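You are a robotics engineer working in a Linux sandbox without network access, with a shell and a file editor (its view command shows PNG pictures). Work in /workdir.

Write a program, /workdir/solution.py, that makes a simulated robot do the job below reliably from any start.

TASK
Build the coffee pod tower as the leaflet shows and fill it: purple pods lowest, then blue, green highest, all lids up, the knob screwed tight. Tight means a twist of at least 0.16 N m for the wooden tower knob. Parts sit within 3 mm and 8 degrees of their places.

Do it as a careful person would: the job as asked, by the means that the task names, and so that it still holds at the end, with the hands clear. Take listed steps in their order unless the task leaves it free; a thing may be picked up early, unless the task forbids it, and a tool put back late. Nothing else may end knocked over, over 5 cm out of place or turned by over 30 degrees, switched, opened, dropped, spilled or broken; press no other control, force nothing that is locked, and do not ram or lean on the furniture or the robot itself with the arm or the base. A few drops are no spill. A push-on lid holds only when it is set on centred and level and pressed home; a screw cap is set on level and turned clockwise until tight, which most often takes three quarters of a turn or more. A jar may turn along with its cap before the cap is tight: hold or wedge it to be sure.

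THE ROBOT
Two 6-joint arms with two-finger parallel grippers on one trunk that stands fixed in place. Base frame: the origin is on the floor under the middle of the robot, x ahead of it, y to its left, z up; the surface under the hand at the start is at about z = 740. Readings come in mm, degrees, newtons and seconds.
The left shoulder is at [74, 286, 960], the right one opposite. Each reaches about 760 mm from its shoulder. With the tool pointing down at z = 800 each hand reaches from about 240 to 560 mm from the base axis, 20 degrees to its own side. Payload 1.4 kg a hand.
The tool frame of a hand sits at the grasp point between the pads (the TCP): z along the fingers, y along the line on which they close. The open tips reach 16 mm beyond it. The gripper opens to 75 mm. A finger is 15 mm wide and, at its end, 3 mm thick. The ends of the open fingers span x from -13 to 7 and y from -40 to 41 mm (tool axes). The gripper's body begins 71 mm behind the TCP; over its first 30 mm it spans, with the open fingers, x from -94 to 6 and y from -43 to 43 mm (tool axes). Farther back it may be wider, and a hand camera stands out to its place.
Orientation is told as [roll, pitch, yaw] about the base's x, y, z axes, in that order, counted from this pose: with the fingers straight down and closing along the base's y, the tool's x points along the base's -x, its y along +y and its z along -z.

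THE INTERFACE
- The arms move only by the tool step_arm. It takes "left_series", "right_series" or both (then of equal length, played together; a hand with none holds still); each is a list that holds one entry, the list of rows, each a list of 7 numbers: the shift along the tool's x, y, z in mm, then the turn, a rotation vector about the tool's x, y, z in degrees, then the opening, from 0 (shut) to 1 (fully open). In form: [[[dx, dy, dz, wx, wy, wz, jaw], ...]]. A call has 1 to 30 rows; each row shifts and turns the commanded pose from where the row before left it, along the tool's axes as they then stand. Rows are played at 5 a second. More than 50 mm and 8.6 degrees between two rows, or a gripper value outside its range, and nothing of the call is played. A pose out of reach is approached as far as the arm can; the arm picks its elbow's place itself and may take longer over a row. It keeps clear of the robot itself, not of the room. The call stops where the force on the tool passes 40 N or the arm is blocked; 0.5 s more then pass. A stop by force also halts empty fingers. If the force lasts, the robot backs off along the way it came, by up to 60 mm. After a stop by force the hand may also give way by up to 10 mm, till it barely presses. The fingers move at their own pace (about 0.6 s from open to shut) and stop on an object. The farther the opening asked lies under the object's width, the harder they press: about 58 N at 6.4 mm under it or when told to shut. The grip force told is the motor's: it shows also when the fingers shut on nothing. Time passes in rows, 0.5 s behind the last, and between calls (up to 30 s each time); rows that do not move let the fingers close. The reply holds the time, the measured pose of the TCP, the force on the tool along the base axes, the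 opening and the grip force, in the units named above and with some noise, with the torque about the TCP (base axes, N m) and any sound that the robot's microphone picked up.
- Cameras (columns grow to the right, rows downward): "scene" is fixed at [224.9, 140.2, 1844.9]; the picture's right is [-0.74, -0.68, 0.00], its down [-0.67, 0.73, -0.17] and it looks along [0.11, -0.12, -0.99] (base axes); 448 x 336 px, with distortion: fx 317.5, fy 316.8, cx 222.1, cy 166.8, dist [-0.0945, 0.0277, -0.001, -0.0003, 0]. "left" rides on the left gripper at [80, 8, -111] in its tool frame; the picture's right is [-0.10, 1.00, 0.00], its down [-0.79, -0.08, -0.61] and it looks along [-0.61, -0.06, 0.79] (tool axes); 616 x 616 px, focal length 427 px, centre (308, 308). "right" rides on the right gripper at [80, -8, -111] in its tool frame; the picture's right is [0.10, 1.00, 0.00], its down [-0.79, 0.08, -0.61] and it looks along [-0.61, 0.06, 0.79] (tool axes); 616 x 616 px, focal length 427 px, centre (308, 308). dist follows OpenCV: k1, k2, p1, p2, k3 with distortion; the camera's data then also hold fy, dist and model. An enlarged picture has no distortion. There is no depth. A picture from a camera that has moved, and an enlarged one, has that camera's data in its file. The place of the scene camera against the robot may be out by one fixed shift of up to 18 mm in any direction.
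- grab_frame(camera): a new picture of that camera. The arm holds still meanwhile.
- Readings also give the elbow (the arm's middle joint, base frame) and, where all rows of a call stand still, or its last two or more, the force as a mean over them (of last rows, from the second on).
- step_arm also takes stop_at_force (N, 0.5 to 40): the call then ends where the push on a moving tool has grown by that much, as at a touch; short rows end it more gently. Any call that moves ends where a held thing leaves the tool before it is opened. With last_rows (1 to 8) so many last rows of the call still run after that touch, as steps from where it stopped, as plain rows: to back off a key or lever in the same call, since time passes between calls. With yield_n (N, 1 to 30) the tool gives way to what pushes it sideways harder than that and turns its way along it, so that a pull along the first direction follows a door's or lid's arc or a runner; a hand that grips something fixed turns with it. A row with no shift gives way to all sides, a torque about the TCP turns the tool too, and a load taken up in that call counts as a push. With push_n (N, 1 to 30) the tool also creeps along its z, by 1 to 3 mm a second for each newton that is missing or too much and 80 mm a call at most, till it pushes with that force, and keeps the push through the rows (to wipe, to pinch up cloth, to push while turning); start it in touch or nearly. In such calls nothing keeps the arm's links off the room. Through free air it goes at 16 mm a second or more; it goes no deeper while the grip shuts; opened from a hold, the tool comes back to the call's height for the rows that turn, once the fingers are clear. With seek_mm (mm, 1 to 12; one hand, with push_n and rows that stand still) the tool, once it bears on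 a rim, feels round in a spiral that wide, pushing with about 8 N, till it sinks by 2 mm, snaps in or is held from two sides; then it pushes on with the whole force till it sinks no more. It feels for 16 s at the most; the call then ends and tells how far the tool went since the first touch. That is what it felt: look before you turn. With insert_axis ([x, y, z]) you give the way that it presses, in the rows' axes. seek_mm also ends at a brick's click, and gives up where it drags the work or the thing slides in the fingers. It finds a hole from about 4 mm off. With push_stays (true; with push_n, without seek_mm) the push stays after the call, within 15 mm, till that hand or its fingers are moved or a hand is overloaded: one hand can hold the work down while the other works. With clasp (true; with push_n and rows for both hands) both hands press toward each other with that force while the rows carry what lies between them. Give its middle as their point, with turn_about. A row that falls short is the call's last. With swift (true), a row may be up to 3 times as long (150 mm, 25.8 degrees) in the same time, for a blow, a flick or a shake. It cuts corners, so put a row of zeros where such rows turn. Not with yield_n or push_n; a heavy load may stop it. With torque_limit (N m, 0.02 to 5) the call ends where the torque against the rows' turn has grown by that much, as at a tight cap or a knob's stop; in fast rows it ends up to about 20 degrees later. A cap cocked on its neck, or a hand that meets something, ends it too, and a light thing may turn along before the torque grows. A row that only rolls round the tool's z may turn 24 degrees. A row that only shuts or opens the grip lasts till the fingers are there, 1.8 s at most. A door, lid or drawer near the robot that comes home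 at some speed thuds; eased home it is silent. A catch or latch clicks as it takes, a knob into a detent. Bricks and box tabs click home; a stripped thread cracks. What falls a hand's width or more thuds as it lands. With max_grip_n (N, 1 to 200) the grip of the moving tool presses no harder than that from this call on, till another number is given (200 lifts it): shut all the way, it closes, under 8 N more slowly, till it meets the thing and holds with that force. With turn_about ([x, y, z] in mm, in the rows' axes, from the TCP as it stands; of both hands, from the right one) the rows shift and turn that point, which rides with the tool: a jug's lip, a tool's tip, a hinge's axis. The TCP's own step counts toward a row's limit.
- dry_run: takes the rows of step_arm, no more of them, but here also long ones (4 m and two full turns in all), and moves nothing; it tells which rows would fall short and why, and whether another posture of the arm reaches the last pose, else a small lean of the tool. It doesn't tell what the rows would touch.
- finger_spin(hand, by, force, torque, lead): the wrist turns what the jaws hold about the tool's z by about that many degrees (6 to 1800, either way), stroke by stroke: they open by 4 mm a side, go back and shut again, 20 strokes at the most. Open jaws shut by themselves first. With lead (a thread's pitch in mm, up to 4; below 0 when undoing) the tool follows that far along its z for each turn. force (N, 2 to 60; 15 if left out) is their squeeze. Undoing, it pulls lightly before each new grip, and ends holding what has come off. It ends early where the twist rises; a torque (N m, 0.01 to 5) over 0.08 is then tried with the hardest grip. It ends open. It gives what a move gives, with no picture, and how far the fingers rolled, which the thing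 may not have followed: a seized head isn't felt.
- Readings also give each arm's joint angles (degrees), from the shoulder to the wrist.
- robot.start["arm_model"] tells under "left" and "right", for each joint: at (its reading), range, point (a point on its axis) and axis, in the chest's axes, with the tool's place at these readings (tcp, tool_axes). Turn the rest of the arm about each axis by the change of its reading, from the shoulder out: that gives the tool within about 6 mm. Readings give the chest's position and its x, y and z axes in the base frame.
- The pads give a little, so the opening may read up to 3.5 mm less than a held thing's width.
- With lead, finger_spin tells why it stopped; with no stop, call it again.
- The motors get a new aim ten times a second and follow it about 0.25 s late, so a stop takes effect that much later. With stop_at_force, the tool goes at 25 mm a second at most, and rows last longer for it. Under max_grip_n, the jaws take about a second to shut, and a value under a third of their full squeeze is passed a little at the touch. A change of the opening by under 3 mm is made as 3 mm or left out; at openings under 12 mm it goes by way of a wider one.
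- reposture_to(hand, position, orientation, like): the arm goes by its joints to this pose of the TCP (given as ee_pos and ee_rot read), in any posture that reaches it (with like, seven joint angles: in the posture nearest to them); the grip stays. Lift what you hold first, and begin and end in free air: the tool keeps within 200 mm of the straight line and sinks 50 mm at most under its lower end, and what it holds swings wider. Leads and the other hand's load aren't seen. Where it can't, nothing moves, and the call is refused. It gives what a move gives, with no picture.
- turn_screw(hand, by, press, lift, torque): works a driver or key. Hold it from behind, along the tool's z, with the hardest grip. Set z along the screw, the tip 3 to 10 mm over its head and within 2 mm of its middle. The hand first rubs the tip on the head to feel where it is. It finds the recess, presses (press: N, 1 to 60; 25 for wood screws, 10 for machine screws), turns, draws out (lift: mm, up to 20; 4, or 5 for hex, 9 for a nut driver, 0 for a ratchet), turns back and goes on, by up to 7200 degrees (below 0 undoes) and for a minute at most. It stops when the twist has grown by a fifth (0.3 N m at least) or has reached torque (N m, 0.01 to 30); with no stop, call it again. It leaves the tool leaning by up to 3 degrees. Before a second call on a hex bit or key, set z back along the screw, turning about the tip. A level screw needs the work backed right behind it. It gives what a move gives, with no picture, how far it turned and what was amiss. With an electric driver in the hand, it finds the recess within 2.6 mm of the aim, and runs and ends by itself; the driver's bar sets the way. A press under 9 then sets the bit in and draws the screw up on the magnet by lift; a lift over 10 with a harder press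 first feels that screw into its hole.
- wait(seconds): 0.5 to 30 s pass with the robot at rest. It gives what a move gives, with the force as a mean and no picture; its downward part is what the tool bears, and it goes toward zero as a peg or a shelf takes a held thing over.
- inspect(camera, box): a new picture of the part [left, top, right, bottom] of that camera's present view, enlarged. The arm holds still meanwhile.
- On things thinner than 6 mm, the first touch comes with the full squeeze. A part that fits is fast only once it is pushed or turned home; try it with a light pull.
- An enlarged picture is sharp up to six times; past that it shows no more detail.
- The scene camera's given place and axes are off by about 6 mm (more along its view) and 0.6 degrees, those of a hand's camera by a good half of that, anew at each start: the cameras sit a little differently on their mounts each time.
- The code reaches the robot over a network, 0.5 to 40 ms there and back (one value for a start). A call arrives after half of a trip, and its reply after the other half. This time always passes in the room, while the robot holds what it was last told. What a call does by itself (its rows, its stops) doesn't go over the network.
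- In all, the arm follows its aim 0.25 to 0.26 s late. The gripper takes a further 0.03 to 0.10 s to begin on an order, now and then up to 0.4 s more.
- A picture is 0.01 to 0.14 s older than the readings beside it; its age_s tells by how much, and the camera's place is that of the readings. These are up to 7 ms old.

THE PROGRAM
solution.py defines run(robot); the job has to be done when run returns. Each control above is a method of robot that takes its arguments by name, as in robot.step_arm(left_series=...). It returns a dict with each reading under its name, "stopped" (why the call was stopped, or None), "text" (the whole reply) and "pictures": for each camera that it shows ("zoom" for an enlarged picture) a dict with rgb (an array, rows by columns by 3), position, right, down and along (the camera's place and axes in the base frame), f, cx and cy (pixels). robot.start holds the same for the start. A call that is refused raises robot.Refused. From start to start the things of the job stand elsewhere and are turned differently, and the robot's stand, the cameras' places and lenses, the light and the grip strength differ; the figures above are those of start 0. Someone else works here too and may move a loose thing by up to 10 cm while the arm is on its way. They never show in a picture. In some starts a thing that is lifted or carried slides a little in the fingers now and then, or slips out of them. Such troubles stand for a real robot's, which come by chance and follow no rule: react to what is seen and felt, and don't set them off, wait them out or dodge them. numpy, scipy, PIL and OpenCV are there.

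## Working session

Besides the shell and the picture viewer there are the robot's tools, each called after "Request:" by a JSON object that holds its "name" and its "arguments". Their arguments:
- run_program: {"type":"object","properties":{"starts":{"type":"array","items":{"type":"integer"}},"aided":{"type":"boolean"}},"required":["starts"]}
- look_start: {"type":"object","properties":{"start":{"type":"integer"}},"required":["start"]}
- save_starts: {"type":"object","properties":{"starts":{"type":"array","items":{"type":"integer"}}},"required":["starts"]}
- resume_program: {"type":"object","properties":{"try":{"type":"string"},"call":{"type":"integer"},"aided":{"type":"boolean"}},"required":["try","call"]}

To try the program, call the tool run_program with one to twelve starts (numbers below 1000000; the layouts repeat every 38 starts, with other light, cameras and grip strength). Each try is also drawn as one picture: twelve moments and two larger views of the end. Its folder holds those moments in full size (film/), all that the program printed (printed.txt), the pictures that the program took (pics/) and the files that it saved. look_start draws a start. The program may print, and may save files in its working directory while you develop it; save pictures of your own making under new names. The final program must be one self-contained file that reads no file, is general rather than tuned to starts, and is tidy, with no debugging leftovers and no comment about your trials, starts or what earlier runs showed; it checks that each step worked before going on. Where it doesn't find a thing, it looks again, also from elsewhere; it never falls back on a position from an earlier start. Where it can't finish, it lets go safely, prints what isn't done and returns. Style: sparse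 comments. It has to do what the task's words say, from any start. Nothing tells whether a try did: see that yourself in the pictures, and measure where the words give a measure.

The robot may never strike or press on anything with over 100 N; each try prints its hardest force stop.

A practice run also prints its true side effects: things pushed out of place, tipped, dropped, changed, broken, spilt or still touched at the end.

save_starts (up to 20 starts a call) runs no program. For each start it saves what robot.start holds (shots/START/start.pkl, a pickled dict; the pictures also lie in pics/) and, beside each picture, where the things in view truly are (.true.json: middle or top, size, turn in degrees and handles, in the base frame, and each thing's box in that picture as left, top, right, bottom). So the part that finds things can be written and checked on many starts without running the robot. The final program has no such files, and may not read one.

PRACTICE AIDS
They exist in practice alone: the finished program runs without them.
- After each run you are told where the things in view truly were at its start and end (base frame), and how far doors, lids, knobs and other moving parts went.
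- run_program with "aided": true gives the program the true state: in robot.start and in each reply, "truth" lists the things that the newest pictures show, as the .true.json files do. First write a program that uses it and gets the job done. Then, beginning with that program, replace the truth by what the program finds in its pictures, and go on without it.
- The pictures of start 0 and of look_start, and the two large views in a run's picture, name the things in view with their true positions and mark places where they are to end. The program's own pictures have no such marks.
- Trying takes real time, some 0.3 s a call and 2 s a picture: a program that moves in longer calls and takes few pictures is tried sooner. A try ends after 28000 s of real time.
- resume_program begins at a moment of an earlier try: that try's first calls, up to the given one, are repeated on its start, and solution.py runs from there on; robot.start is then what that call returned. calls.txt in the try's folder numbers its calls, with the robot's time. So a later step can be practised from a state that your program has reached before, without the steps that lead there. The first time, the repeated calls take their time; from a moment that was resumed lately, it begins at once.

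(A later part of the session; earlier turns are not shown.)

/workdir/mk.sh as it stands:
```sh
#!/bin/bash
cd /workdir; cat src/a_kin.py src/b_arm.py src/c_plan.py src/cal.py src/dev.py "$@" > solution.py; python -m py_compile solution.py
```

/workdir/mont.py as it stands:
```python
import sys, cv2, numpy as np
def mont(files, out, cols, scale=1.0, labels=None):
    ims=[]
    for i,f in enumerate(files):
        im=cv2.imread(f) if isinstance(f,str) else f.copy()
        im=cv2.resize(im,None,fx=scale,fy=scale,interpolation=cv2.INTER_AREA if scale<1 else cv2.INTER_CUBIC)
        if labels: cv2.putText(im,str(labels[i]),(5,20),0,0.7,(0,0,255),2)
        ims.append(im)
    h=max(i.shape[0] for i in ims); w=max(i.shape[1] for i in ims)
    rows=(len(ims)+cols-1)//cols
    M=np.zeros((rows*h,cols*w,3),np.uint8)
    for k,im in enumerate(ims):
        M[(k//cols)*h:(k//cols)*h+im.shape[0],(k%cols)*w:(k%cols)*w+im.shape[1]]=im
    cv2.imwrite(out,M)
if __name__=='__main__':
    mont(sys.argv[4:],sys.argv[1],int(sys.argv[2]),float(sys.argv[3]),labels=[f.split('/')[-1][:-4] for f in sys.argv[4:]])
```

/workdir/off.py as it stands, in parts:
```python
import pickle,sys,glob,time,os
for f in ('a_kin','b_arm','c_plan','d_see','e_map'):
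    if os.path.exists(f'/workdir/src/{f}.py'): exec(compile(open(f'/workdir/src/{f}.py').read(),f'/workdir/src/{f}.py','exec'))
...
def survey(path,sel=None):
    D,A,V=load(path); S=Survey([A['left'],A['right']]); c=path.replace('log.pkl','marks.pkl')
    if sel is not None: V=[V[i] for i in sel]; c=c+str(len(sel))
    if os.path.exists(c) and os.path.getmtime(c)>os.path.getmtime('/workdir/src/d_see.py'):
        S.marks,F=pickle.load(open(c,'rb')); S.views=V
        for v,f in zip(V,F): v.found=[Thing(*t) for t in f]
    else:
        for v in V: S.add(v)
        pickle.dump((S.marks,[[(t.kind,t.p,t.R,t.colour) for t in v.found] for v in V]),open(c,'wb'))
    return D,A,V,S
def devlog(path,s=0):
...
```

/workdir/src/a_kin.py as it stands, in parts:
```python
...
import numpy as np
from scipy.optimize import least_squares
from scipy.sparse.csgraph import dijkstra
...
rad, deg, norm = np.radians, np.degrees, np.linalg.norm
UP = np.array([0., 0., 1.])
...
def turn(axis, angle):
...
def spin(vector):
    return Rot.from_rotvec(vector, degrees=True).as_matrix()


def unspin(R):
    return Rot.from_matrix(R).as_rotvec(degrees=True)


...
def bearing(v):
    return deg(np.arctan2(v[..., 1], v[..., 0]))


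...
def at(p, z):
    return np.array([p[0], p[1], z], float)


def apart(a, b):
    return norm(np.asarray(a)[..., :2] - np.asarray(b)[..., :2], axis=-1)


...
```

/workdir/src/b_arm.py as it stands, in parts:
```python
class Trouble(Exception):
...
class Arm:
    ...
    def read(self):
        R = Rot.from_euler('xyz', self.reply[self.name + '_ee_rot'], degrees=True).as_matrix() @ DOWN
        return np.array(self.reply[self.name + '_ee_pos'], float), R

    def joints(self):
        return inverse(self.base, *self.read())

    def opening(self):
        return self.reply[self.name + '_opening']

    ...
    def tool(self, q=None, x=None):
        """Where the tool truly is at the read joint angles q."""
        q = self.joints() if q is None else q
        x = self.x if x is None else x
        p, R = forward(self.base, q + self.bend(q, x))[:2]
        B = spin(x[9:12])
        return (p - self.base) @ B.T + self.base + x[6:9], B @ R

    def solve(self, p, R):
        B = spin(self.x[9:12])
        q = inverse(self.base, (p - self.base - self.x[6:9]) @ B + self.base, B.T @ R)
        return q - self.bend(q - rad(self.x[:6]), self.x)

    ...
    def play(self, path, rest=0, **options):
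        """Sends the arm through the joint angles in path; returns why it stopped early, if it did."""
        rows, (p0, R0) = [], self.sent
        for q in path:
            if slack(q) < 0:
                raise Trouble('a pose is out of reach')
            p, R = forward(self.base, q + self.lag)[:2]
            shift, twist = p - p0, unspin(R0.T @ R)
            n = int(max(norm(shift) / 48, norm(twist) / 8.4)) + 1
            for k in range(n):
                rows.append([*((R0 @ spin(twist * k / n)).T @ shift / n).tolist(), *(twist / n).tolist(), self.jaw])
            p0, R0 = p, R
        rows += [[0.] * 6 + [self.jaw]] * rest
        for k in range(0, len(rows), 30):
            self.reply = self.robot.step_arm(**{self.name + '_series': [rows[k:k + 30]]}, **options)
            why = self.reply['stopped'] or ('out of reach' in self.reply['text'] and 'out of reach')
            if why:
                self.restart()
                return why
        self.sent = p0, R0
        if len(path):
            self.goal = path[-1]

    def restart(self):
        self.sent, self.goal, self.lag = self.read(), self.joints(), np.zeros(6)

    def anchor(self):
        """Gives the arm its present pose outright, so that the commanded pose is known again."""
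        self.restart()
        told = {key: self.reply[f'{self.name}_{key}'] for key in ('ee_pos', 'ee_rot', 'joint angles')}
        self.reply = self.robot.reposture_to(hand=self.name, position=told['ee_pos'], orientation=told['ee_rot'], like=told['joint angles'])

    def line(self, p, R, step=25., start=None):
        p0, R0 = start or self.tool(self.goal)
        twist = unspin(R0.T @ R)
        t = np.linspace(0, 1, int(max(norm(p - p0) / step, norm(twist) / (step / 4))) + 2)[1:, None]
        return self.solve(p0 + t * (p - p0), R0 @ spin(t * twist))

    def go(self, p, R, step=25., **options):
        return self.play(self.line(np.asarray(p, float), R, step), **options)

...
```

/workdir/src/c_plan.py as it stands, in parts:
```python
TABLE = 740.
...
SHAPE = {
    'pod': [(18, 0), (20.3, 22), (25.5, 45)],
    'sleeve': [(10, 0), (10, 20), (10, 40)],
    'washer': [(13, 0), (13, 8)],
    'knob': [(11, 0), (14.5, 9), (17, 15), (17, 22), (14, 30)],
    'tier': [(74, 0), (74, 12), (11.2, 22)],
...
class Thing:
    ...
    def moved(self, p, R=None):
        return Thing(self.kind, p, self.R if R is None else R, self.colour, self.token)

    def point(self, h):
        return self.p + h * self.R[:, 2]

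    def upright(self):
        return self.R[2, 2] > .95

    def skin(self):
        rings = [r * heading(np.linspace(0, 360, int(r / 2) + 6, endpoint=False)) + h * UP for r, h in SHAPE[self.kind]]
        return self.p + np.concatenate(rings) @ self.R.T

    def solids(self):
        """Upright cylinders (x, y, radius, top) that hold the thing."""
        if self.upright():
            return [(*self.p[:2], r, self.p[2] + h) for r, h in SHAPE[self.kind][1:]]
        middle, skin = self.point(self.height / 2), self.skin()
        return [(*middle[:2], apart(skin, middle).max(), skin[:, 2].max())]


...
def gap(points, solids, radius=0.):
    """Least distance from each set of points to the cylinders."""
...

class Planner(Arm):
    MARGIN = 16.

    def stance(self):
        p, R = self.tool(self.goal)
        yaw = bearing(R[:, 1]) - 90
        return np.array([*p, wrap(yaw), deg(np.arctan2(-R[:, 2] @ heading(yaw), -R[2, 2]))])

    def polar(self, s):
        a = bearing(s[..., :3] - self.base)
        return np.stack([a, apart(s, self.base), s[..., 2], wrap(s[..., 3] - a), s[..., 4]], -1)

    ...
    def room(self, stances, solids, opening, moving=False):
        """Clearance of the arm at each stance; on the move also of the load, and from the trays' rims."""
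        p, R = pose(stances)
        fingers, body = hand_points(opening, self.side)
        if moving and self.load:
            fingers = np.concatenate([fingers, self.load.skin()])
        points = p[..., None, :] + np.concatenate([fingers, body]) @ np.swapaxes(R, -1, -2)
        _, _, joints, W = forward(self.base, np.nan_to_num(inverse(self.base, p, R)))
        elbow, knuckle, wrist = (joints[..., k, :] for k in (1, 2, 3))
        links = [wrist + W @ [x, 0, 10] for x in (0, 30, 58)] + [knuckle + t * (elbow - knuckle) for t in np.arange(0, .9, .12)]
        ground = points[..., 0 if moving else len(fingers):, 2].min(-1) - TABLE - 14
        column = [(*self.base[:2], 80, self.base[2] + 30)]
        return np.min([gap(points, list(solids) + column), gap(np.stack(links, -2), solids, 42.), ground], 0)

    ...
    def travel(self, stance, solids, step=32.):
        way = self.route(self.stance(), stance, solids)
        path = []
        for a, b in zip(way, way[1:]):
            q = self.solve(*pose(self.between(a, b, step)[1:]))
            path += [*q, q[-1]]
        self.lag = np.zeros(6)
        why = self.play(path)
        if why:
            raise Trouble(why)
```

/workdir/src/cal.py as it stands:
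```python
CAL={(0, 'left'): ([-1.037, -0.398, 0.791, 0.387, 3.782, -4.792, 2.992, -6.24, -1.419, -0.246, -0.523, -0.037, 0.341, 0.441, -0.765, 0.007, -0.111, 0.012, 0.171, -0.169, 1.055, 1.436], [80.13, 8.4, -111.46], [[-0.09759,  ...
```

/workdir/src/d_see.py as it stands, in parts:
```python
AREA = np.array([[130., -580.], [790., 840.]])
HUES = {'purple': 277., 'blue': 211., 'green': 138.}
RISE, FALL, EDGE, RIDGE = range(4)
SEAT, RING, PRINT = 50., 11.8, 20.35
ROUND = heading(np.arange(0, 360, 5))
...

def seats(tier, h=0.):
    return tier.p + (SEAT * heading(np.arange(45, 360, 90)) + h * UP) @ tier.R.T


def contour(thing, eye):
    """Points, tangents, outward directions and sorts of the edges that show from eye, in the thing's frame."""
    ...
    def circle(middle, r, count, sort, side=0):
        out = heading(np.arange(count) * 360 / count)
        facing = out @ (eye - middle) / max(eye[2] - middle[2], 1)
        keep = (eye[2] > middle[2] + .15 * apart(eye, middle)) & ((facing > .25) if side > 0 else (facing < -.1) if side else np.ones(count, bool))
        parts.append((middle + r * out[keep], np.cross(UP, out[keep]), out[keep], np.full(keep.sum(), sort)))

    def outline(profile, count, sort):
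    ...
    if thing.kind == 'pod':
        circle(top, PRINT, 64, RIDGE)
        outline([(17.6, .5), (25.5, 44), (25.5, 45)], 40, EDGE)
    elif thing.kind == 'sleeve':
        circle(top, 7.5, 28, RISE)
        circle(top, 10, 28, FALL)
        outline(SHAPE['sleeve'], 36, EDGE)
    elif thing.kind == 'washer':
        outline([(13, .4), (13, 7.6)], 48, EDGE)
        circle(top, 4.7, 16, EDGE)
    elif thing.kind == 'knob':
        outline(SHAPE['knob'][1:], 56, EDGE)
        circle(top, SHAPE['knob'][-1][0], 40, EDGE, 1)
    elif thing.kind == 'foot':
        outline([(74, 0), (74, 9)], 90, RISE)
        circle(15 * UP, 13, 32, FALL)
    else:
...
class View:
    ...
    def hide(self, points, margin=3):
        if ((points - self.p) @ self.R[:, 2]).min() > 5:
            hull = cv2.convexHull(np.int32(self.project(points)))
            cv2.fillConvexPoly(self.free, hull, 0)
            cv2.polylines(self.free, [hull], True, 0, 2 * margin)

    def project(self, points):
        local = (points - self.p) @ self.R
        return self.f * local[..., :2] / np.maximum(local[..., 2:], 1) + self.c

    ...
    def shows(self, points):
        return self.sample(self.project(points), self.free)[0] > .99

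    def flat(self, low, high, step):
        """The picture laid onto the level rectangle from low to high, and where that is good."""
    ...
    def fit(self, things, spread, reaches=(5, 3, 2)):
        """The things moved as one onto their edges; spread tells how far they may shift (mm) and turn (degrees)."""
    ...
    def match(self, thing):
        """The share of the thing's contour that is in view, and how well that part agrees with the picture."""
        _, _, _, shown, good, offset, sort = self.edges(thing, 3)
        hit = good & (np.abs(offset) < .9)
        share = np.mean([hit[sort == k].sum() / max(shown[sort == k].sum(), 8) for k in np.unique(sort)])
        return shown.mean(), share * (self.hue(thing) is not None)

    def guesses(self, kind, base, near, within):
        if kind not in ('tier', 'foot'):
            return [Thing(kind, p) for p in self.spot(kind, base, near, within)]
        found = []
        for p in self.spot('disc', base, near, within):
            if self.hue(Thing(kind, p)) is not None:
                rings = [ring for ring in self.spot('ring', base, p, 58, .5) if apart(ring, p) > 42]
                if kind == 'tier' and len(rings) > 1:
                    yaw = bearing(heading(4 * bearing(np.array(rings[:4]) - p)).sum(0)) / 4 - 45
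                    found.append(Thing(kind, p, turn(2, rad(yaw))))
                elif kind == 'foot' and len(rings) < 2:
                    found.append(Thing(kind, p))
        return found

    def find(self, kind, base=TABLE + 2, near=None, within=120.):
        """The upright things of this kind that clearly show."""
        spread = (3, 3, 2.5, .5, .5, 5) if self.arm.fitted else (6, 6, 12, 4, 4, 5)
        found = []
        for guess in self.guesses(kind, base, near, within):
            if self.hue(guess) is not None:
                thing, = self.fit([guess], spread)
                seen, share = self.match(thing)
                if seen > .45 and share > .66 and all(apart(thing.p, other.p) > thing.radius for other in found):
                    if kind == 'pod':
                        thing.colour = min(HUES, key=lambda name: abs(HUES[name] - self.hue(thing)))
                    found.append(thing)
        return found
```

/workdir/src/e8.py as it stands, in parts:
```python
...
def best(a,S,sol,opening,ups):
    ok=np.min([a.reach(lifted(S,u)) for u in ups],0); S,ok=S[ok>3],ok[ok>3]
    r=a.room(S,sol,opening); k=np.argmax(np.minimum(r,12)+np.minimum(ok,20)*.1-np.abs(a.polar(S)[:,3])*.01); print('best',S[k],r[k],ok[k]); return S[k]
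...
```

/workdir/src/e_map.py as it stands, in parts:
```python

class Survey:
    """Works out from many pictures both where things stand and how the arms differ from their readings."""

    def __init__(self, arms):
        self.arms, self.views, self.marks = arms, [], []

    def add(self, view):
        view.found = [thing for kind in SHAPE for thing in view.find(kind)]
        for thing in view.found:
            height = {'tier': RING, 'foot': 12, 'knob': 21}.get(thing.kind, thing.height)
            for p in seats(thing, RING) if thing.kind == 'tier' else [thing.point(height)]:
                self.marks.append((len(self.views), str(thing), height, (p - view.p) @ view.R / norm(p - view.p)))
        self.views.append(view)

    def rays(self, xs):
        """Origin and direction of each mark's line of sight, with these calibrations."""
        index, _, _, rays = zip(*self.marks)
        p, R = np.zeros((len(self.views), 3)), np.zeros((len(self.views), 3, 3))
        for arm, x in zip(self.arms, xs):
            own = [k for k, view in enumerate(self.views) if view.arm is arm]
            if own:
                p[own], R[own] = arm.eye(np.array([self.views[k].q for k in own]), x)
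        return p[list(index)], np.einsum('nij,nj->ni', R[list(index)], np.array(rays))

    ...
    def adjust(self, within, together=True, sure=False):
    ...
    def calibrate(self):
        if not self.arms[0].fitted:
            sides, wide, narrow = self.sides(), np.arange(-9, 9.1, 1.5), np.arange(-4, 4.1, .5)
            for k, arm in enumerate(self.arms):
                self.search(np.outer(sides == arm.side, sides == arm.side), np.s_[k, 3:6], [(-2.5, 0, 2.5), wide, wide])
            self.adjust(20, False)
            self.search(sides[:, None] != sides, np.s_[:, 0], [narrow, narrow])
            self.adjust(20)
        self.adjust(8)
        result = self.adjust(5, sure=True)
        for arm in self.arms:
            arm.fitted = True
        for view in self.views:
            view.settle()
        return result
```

View /workdir/view/m.png

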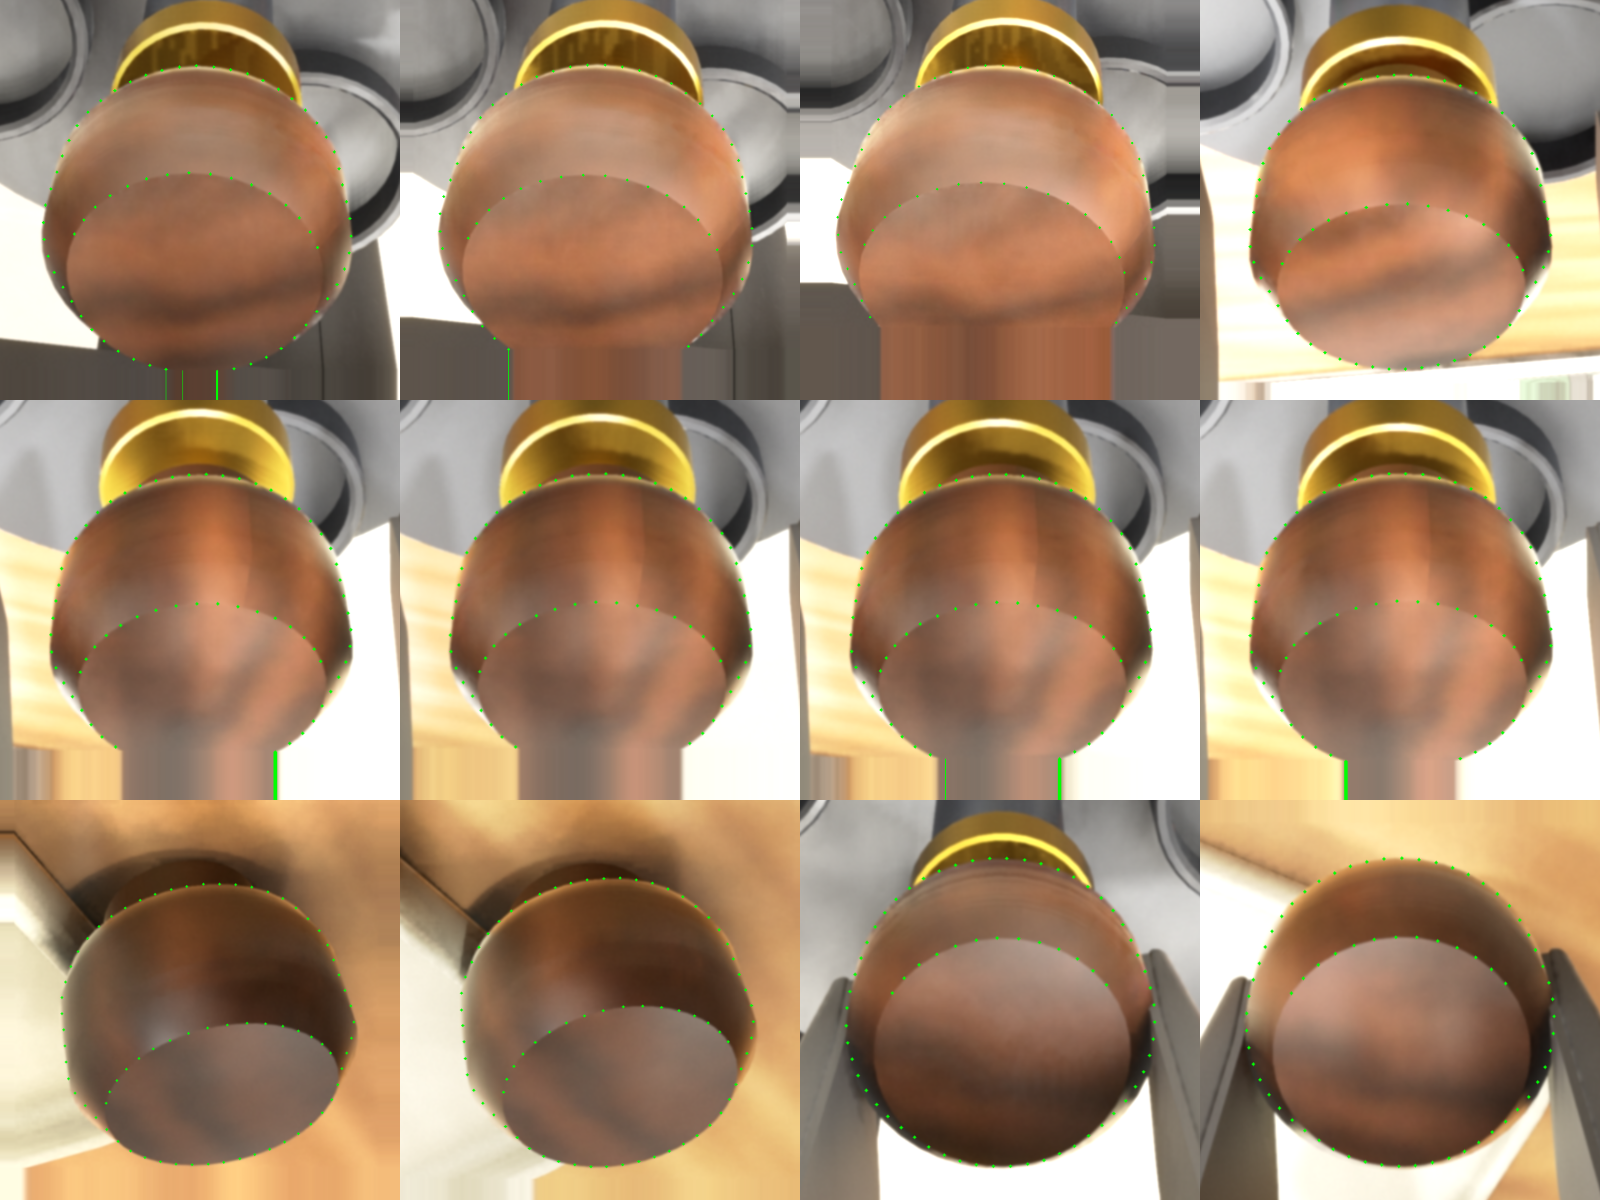

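```bash
cd /workdir && sed -i "s/    'knob': \[(11, 0).*/    'knob': [(11, 0), (15.6, 11), (16.75, 13.8), (17.25, 23), (13.75, 30)],/" src/c_plan.py && sed -i "s/outline(\[(13, .4), (13, 7.6)\], 48, EDGE)/outline([(12.3, 0), (13, .7), (13, 7.3), (12.3, 8)], 48, EDGE)/" src/d_see.py && cat > t.py <<'E'
from off import *
C=np.array([355.4,55.8]); V=devlog('runs/017_start0/log.pkl'); V2=devlog('runs/014_start0/log.pkl')
items=[(V[0],(331,342.8,792)),(V[1],(331,342.8,792)),(V[2],(354.6,53.7,970)),(V[3],(354.6,53.7,970)),(V[4],at(C,942)),(V[5],at(C,942)),(V2[0],(331,343,744)),(V2[1],(331,343,744))]
ims=[]
for v,p in items:
    t=Thing('washer',p); k=v.f/427
    if k>1.1: v.image=cv2.GaussianBlur(v.image,(0,0),1.)*2
    f,=v.fit([t],(3,3,3,5,5,.01),[int(r*k**.7) for r in (10,5,3,2)]); print(f.p-t.p,unspin(f.R),v.match(f),v.tool[1].T@(f.p-v.tool[0]))
    u=v.project(f.point(4)); w=int(17*v.f/norm(v.p-f.p)); sc=200/w
    im=cv2.resize(cv2.getRectSubPix(np.uint8(v.image[...,::-1]/(2 if k>1.1 else 1)),(2*w,2*w),(float(u[0]),float(u[1]))),(400,400),interpolation=cv2.INTER_CUBIC)
    for uv in v.project(f.p+contour(f,v.p)[0]@f.R.T): cv2.circle(im,tuple(np.int32((uv-u)*sc+199.5)),2,(0,0,255),-1)
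    ims.append(im)
mont(ims,'view/m.png',4,1)
for run in ('014','011'):
  for v in devlog(f'runs/{run}_start0/log.pkl'):
    p,R=v.tool
    if v.f>500: continue
    if v.tag.startswith('sleeve') and v.opening<25: t=Thing('sleeve',p+R@[0,0,4]-33*UP)
    elif v.tag=='tier' or v.tag=='pod':
        kind=v.tag; c=[x for x in v.truth if kind in x['name']]; c=min(c,key=lambda x:norm(np.array(x['centre'])-p)); t=Thing(kind,np.array(c['centre'])-(11 if kind=='tier' else 22.5)*UP,turn(2,rad(c['yaw']))); print(c)
    else: print('--',v.tag); continue
    f,=v.fit([t],(3,3,3,5,5,5),(10,5,3,2)); print(v.tag,t.p,f.p-t.p,unspin(f.R@t.R.T),np.round(v.match(f),2))
E
OMP_NUM_THREADS=1 python t.py
```

```text
[-0.01 -0.17 -1.36] [-0.49  0.89 -0.  ] (np.float64(0.671875), np.float64(0.7209302325581395)) [-1.04 -0.23 17.49]
[-0.72 -0.17 -0.26] [-0.25  1.29  0.  ] (np.float64(0.765625), np.float64(0.5714285714285714)) [-0.33 -0.11 16.4 ]
[ 0.06 -0.02 -0.67] [-0.39  0.66 -0.  ] (np.float64(0.671875), np.float64(0.7209302325581395)) [-1.5  -0.3  18.16]
[0.79 0.66 1.06] [-3.13 -2.34 -0.  ] (np.float64(0.671875), np.float64(0.37209302325581395)) [-0.56  0.   16.42]
[-1.41 -1.52 -2.71] [10.7  -8.67 -0.  ] (np.float64(1.0), np.float64(0.609375)) [-1.33 -2.61 53.68]
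[-0.65 -0.14 -1.55] [ 1.62  2.43 -0.  ] (np.float64(1.0), np.float64(0.0)) [ 0.24 -2.63 52.53]
[ 1.5   0.92 -2.57] [ 0.97 -1.22 -0.  ] (np.float64(1.0), np.float64(0.765625)) [-1.   -3.56 78.93]
[ 1.09  0.13 -0.48] [-2.03 -2.33  0.  ] (np.float64(1.0), np.float64(0.59375)) [-0.12 -3.59 76.84]
-- small
-- small
-- small
-- foot
{'name': 'black tier', 'centre': [383.0, 236.0, 799.0], 'size': [148.0, 148.0, 22.0], 'yaw': -90.0, 'tilt': 1, 'foot_top_z': [786.0, 812.0]}
tier [383. 236. 788.] [-0.37 -0.53 -0.01] [-0.2   0.7   1.09] [0.71 0.45]
-- tieron
sleeve [ 589.65 -138.88  783.49] [0.68 0.55 2.36] [-0.15  0.94  0.07] [0.62 0.86]
sleeveover [353.41  56.87 967.7 ] [0.56 1.13 2.44] [ 0.25  0.17 -0.46] [0.6  0.93]
-- sleeveon
{'name': 'black tier', 'centre': [555.0, 238.0, 793.0], 'size': [148.0, 148.0, 22.0], 'yaw': -90.0, 'tilt': 2, 'foot_top_z': [779.0, 807.0]}
tier [555. 238. 782.] [0.65 1.97 1.52] [ 0.51  1.29 -0.09] [0.7  0.44]
-- tieron
sleeve [ 422.29 -416.59  782.44] [-0.69  0.49  0.46] [ 0.22  0.68 -0.38] [0.62 0.88]
sleeveover [355.16  56.16 967.58] [0.06 0.06 0.24] [-0.23 -0.22  0.23] [0.61 0.95]
-- sleeveon
{'name': 'black tier', 'centre': [555.0, 405.0, 793.0], 'size': [148.0, 148.0, 22.0], 'yaw': -90.0, 'tilt': 1, 'foot_top_z': [779.0, 806.0]}
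tier [555. 405. 782.] [ 0.49 -0.47  1.33] [-0.86  1.05 -0.44] [0.7  0.48]
-- tieron
sleeve [ 584.32 -224.16  783.47] [-2.41 -0.07 -1.25] [-0.04  0.52  0.74] [0.62 0.79]
sleeveover [354.86  55.86 967.89] [-0.92 -0.97 -1.54] [ 0.02 -0.22  0.01] [0.63 0.87]
-- sleeveon
-- small
-- small
-- small
-- small
-- small
-- small
-- small
-- foot
{'name': 'black tier', 'centre': [378.0, 237.0, 799.0], 'size': [148.0, 148.0, 22.0], 'yaw': -92.0, 'tilt': 1, 'foot_top_z': [786.0, 812.0]}
tier [378. 237. 788.] [-1.15  0.7  -0.25] [-0.19  1.    0.99] [0.72 0.46]
-- tieron
sleeve [ 586.65 -140.07  781.27] [ 3.64  1.58 -1.89] [ 1.74 -1.83 -1.73] [0.23 0.  ]
sleeveover [456.8   -3.34 968.02] [ 2.99 -1.68 -0.69] [-4.94 -7.3  -0.02] [0.23 0.  ]
sleeveon [462.14   1.74 925.57] [0. 0. 0.] [0. 0. 0.] [0.58 0.05]
{'name': 'black tier', 'centre': [547.0, 248.0, 791.0], 'size': [148.0, 148.0, 22.0], 'yaw': -101.0, 'tilt': 2, 'foot_top_z': [776.0, 805.0]}
tier [547. 248. 780.] [0.38 0.84 1.8 ] [ 0.88  1.7  -0.94] [0.62 0.67]
-- tieron
sleeve [ 378.62 -399.4   751.4 ] [0. 0. 0.] [0. 0. 0.] [0.2 0. ]
sleeveover [456.8   -3.84 967.94] [ 1.24  0.53 -0.15] [ 0.99 -0.83  0.01] [0.39 0.  ]
-- sleeveon
{'name': 'black tier', 'centre': [546.0, 414.0, 784.0], 'size': [148.0, 148.0, 22.0], 'yaw': -104.0, 'tilt': 3, 'foot_top_z': [768.0, 801.0]}
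tier [546. 414. 773.] [-1.44  0.19  2.44] [-0.35  2.79 -0.52] [0.63 0.72]
-- tieron
sleeve [ 579.52 -225.75  781.56] [ 1.4  -2.81  1.41] [-2.17 -0.88 -0.18] [0.4 0. ]
sleeveover [456.7   -4.04 967.64] [-1.28 -1.39  0.83] [-1.11  1.62 -0.05] [0.4 0. ]
-- sleeveon
```

View /workdir/view/m.png

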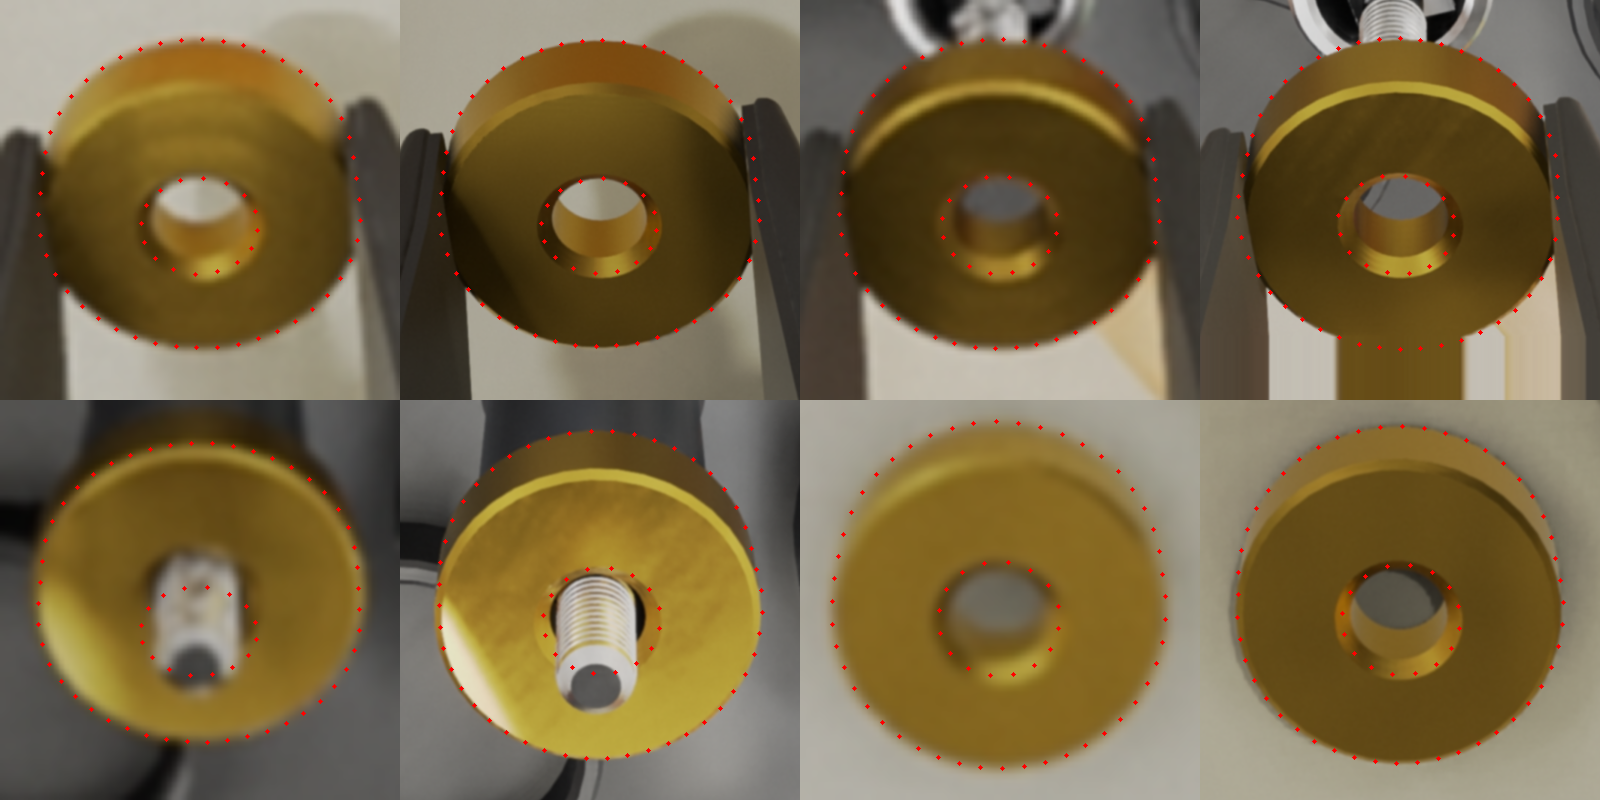

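```bash
cd /workdir && python - <<'E'
s=open('src/d_see.py').read()
s=s.replace("outline([(12.3, 0), (13, .7), (13, 7.3), (12.3, 8)], 48, EDGE)\n        circle(top, 4.7, 16, EDGE)","outline([(12.1, 0), (13, .9), (13, 7.1), (12.1, 8)], 48, EDGE)\n        circle(top, 5, 12, EDGE)")
s=s.replace("""    def guesses(self""",'''    def follow(self, thing, spread, reaches=(7, 4, 2)):
        """The thing where it shows near its expected place, with the share in view and the match."""
        if not self.shows(thing.skin()).any():
            return thing, 0., 0.
        fitted, = self.fit([thing], spread, reaches)
        return fitted, *self.match(fitted)

    def guesses(self''')
s=s.replace("spread = (3, 3, 2.5, .5, .5, 5) if self.arm.fitted else (6, 6, 12, 4, 4, 5)","spread = LOOSE[kind] if self.arm.fitted else (6, 6, 12, 4, 4, 5)")
s=s.replace("""

def seats(""","""# How far a fit may shift (mm) and turn (degrees) a thing that stands on the table.
LOOSE = {
    'pod': (3, 3, .5, 1, 1, .01), 'sleeve': (3, 3, .15, .3, .3, .01), 'washer': (3, 3, .15, .7, .7, .01),
    'knob': (3, 3, .15, 3, 3, .01), 'tier': (3, 3, .5, .1, .1, 5), 'foot': (3, 3, .3, .05, .05, .01),
}


def seats(""")
open('src/d_see.py','w').write(s)

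s=open('src/c_plan.py').read()
s=s.replace("""    def point(self, h):""",'''    def seen_from(self, p, R):
        return self.moved(R.T @ (self.p - p), R.T @ self.R)

    def set_in(self, p, R):
        return self.moved(p + R @ self.p, R @ self.R)

    def take_pose(self, other):
        self.p, self.R = other.p, other.R

    def lean(self):
        return deg(np.arccos(np.clip(self.R[2, 2], -1, 1)))

    def point(self, h):''')
s=s.replace("""    def upright(self):
        return self.R[2, 2] > .95

""","").replace("if self.upright():","if self.lean() < 12:")
s=s.replace("""class Planner(Arm):
    MARGIN = 16.
""","""class Planner(Arm):
    MARGIN = 16.
    rear = np.inf
""")
s=s.replace("""        column = [(*self.base[:2], 80, self.base[2] + 30)]
        return np.min([gap(points, list(solids) + column), gap(np.stack(links, -2), solids, 42.), ground], 0)""","""        leaflet = (self.rear + .6 * (points[..., 2] - TABLE) - points[..., 0]).min(-1)
        column = [(*self.base[:2], 80, self.base[2] + 30)]
        return np.min([gap(points, list(solids) + column), gap(np.stack(links, -2), solids, 42.), ground, leaflet], 0)""")
s=s.replace("""        why = self.play(path)
        if why:
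            raise Trouble(why)
""","""        self.play(path)
""")
open('src/c_plan.py','w').write(s)

s=open('src/b_arm.py').read()
s=s.replace('''"""Sends the arm through the joint angles in path; returns why it stopped early, if it did."""''','''"""Sends the arm through the joint angles in path."""''')
s=s.replace("""            if why:
                self.restart()
                return why
""","""            if why:
                self.anchor()
                raise Trouble(why)
""")
s=s.replace("""    def restart(self):
        self.sent, self.goal, self.lag = self.read(), self.joints(), np.zeros(6)

""","").replace("""        self.restart()
        told =""","""        self.sent, self.goal, self.lag = self.read(), self.joints(), np.zeros(6)
        if 'commanded pose is now the measured' in self.reply.get('text', ''):
            return
        told =""")
s=s[:s.index("    def line(")]+'''    def go(self, p, R, step=25.):
        p0, R0 = self.tool(self.goal)
        twist = unspin(R0.T @ R)
        t = np.linspace(0, 1, int(max(norm(p - p0) / step, norm(twist) / (step / 4))) + 2)[1:, None]
        self.play(self.solve(p0 + t * (p - p0), R0 @ spin(t * twist)))

    def steer(self, p, R, gain=.55):
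        """Works off part of what friction and weight leave between this pose and the readings."""
        self.lag = self.lag + gain * np.nan_to_num(self.solve(p, R) - self.joints())

    def trim(self, within=.5, height=False, tries=6):
        p, R = self.tool(self.goal)
        for _ in range(tries):
            now, axes = self.tool()
            wanted = p if height else at(p, now[2])
            if norm(wanted - now) < within and norm(unspin(R.T @ axes)) < 1.3 * within:
                break
            self.steer(wanted, R)
            self.play([self.goal])

    def sink(self, p, R, guided=False):
        """Lowers the tool down the vertical through p till it is there or held up; returns the height left."""
        z, pushed = self.tool(self.goal)[0][2], -5.
        now = self.tool()[0]
        while now[2] - p[2] > .8 and pushed < 7:
            step = np.clip((now[2] - p[2]) / 2.5, 2.5, 20)
            self.steer(now if guided else at(p, now[2]), R, .4 if pushed <= 0 else .1)
            z -= step
            self.go(at(p, z), R, 8)
            before, now = now, self.tool()[0]
            gained = before[2] - now[2]
            pushed = 0 if gained > .45 * step else pushed + step - gained
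        return now[2] - p[2]

    def grip(self, width, force=None):
        self.jaw = float(np.clip(width / 75., 0, 1))
        for _ in range(4):
            before = self.opening()
            self.play([], rest=2, **({} if force is None else {'max_grip_n': force}))
            if abs(self.opening() - before) < .4 or abs(self.opening() - width) < 2:
                break
        return self.opening()
'''
open('src/b_arm.py','w').write(s)

s=open('src/e_map.py').read()
s=s.replace("""

class Survey:""","""

STEPS = [name for colour in HUES for name in ('tier', *4 * [f'{colour} pod'], 'sleeve')] + ['washer', 'knob']
PARTS = ['foot'] + STEPS


class Survey:""",1)
a=s.index("    def add(self"); b=s.index("    def rays(")
s=s[:a]+'''    def add(self, view, found):
        view.found = [thing.seen_from(view.p, view.R) for thing in found]
        for thing in view.found:
            height = {'tier': RING, 'foot': 12, 'knob': 21}.get(thing.kind, thing.height)
            for p in seats(thing, RING) if thing.kind == 'tier' else [thing.point(height)]:
                self.marks.append((len(self.views), str(thing), height, p / norm(p)))
        self.views.append(view)

'''+s[b:]
s=s.replace("""        self.adjust(8)
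        result = self.adjust(5, sure=True)
""","""        self.adjust(12)
        result = self.adjust(9, sure=True)
""")
s+='''
    def things(self):
        """The parts that the newest pictures bear out best."""
        guesses = []
        for view in self.views[::-1]:
            for thing in view.found:
                thing = thing.set_in(view.p, view.R)
                ray = thing.point(thing.height) - view.p
                p = at(view.p + ray * (TABLE + 3 + thing.height - view.p[2]) / ray[2], TABLE + 3)
                if thing.kind == 'foot':
                    p = at(thing.p, TABLE)
                if not any(str(other) == str(thing) and apart(other.p, p) < 14 for other in guesses):
                    guesses.append(Thing(thing.kind, p, turn(2, rad(bearing(thing.R[:, 0]))), thing.colour))
        scores = []
        for thing in guesses:
            shares, places = [], []
            for view in self.views[::-1]:
                view.things = [other for other in guesses if apart(other.p, thing.p) > other.radius + thing.radius]
                if len(shares) < 5 and apart(view.p, thing.p) < 1.6 * (view.p[2] - TABLE):
                    fitted, seen, share = view.follow(thing, LOOSE[thing.kind])
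                    if seen > .5:
                        shares.append(share)
                        places += [fitted] * (share > .6)
            weights = .65 ** np.arange(len(shares))
            scores.append(weights @ shares / (weights.sum() + .3))
            if places:
                thing.take_pose(places[0])
        things = []
        for k in np.argsort(scores)[::-1]:
            thing = guesses[k]
            free = all(apart(thing.p, other.p) > .7 * (thing.radius + other.radius) for other in things)
            if scores[k] > .33 and free and [str(other) for other in things].count(str(thing)) < PARTS.count(str(thing)):
                things.append(thing)
        return things


class Ground:
    """Tells by their colours where the table (0) and the floors of the two trays (1, 2) are."""
    STEP = 4.

    def __init__(self, views, things):
        low, high = at(AREA[0], TABLE + 2), at(AREA[1], TABLE + 2)
        layers = {}
        for view in views:
            for thing in things:
                rings = [thing.p + (r * ROUND + h * UP) @ thing.R.T for r, h in SHAPE[thing.kind]]
                for pair in zip(rings, rings[1:]):
                    view.hide(np.concatenate(pair), 5)
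            image, valid = view.flat(low, high, self.STEP)
            layers.setdefault(view.arm, []).append(np.ma.array(np.diff(np.log(image + 8)), mask=~np.dstack([valid, valid])))
        left, right = (np.ma.median(np.ma.array(stack), 0) for stack in layers.values())
        right += np.ma.median((left - right).reshape(-1, 2), 0).filled(0)
        tint = np.ma.mean(np.ma.array([left, right]), 0)
        self.xy = low[:2] + self.STEP * np.moveaxis(np.indices(tint.shape[:2])[::-1], 0, -1)
        outside = np.array([apart(self.xy, thing.p) - thing.radius for thing in things])
        rows, columns = distance_transform_edt(tint.mask[..., 0], return_distances=False, return_indices=True)
        smooth = cv2.GaussianBlur(tint.data[rows, columns], (0, 0), 1.2)
        misses = []
        for kind in ('foot', 'pod', 'tier'):
            around = outside[[thing.kind == kind for thing in things]].min(0)
            misses.append(norm(smooth - np.median(smooth[(around > 4) & (around < 14)], 0), axis=2))
        known = (np.min(misses, 0) < .15) & (~tint.mask[..., 0] | (outside.min(0) < 45))
        self.sort = cv2.medianBlur(np.uint8(np.where(known, np.argmin(misses, 0), 3)), 5)
        self.room = self.STEP * sum(distance_transform_edt(self.sort == k) for k in range(3))

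    def cell(self, p):
        return tuple(np.clip(np.int32((np.asarray(p)[:2] - AREA[0]) / self.STEP + .5)[::-1], 0, np.array(self.sort.shape) - 1))

    def level(self, p):
        return TABLE + (0, 4, 4, 2)[self.sort[self.cell(p)]]

    def rims(self, p):
        return [(*xy, 4, TABLE + 12) for xy in self.xy[(self.room < 1.5 * self.STEP) & (self.sort % 3 > 0) & (apart(self.xy, p) < 60)]]
'''
open('src/e_map.py','w').write(s)
s=open('src/a_kin.py').read()
s=s.replace("from scipy.optimize","from scipy.ndimage import distance_transform_edt\nfrom scipy.optimize")
open('src/a_kin.py','w').write(s)
s=open('off.py').read()
s=s.replace("for v in V: S.add(v)","for v in V: S.add(v,[t for k in SHAPE for t in v.find(k)])").replace("'e_map')","'e_map','f_job')")
open('off.py','w').write(s)
E
cat > t.py <<'E'
from off import *
ims=[]
for s in sys.argv[1:]:
    D,A,V,S=survey(f'runs/015_start{s}/log.pkl'); m,b=S.calibrate(); t0=time.time(); T=S.things(); t1=time.time(); G=Ground(V,T)
    print(s,len(T),round(t1-t0),round(time.time()-t1),sorted((str(t),*map(int,t.p.round()),round(t.lean())) for t in T))
    im=np.uint8(np.array([[90,200,230],[60,110,230],[220,220,220],[40,40,40]])[G.sort]*(1-.3*(G.room>86))[...,None]); im=cv2.resize(im,None,fx=2,fy=2,interpolation=0)
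    for t in T: cv2.circle(im,tuple(np.int32((t.p[:2]-AREA[0])/2)),int(t.radius/2),(255,0,0),1)
    cv2.imwrite(f'view/g{s}.png',im[::-1,::-1].transpose(1,0,2))
E
export OMP_NUM_THREADS=1; python t.py 1 2 3 > o0.txt 2>&1 & python t.py 4 5 6 > o7.txt 2>&1; wait; cat o0.txt o7.txt; python mont.py view/m.png 3 .9 view/g[1-6].png
```

```text
Traceback (most recent call last):
  File "/workdir/t.py", line 4, in <module>
    D,A,V,S=survey(f'runs/015_start{s}/log.pkl'); m,b=S.calibrate(); t0=time.time(); T=S.things(); t1=time.time(); G=Ground(V,T)
                                                                                       ~~~~~~~~^^
  File "/workdir/src/e_map.py", line 143, in things
    places += [fitted] * (share > .6)
              ~~~~~~~~~^~~~~~~~~~~~~~
TypeError: can't multiply sequence by non-int of type 'numpy.bool'
Traceback (most recent call last):
  File "/workdir/t.py", line 4, in <module>
    D,A,V,S=survey(f'runs/015_start{s}/log.pkl'); m,b=S.calibrate(); t0=time.time(); T=S.things(); t1=time.time(); G=Ground(V,T)
                                                                                       ~~~~~~~~^^
  File "/workdir/src/e_map.py", line 143, in things
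    places += [fitted] * (share > .6)
              ~~~~~~~~~^~~~~~~~~~~~~~
TypeError: can't multiply sequence by non-int of type 'numpy.bool'
[ WARN:0@0.023] global loadsave.cpp:275 findDecoder imread_('view/g[1-6].png'): can't open/read file: check file path/integrity
Traceback (most recent call last):
  File "/workdir/mont.py", line 16, in <module>
    mont(sys.argv[4:],sys.argv[1],int(sys.argv[2]),float(sys.argv[3]),labels=[f.split('/')[-1][:-4] for f in sys.argv[4:]])
    ~~~~^^^^^^^^^^^^^^^^^^^^^^^^^^^^^^^^^^^^^^^^^^^^^^^^^^^^^^^^^^^^^^^^^^^^^^^^^^^^^^^^^^^^^^^^^^^^^^^^^^^^^^^^^^^^^^^^^^^
  File "/workdir/mont.py", line 6, in mont
    im=cv2.resize(im,None,fx=scale,fy=scale,interpolation=cv2.INTER_AREA if scale<1 else cv2.INTER_CUBIC)
cv2.error: OpenCV(4.12.0) /io/opencv/modules/imgproc/src/resize.cpp:4208: error: (-215:Assertion failed) !ssize.empty() in function 'resize'
```

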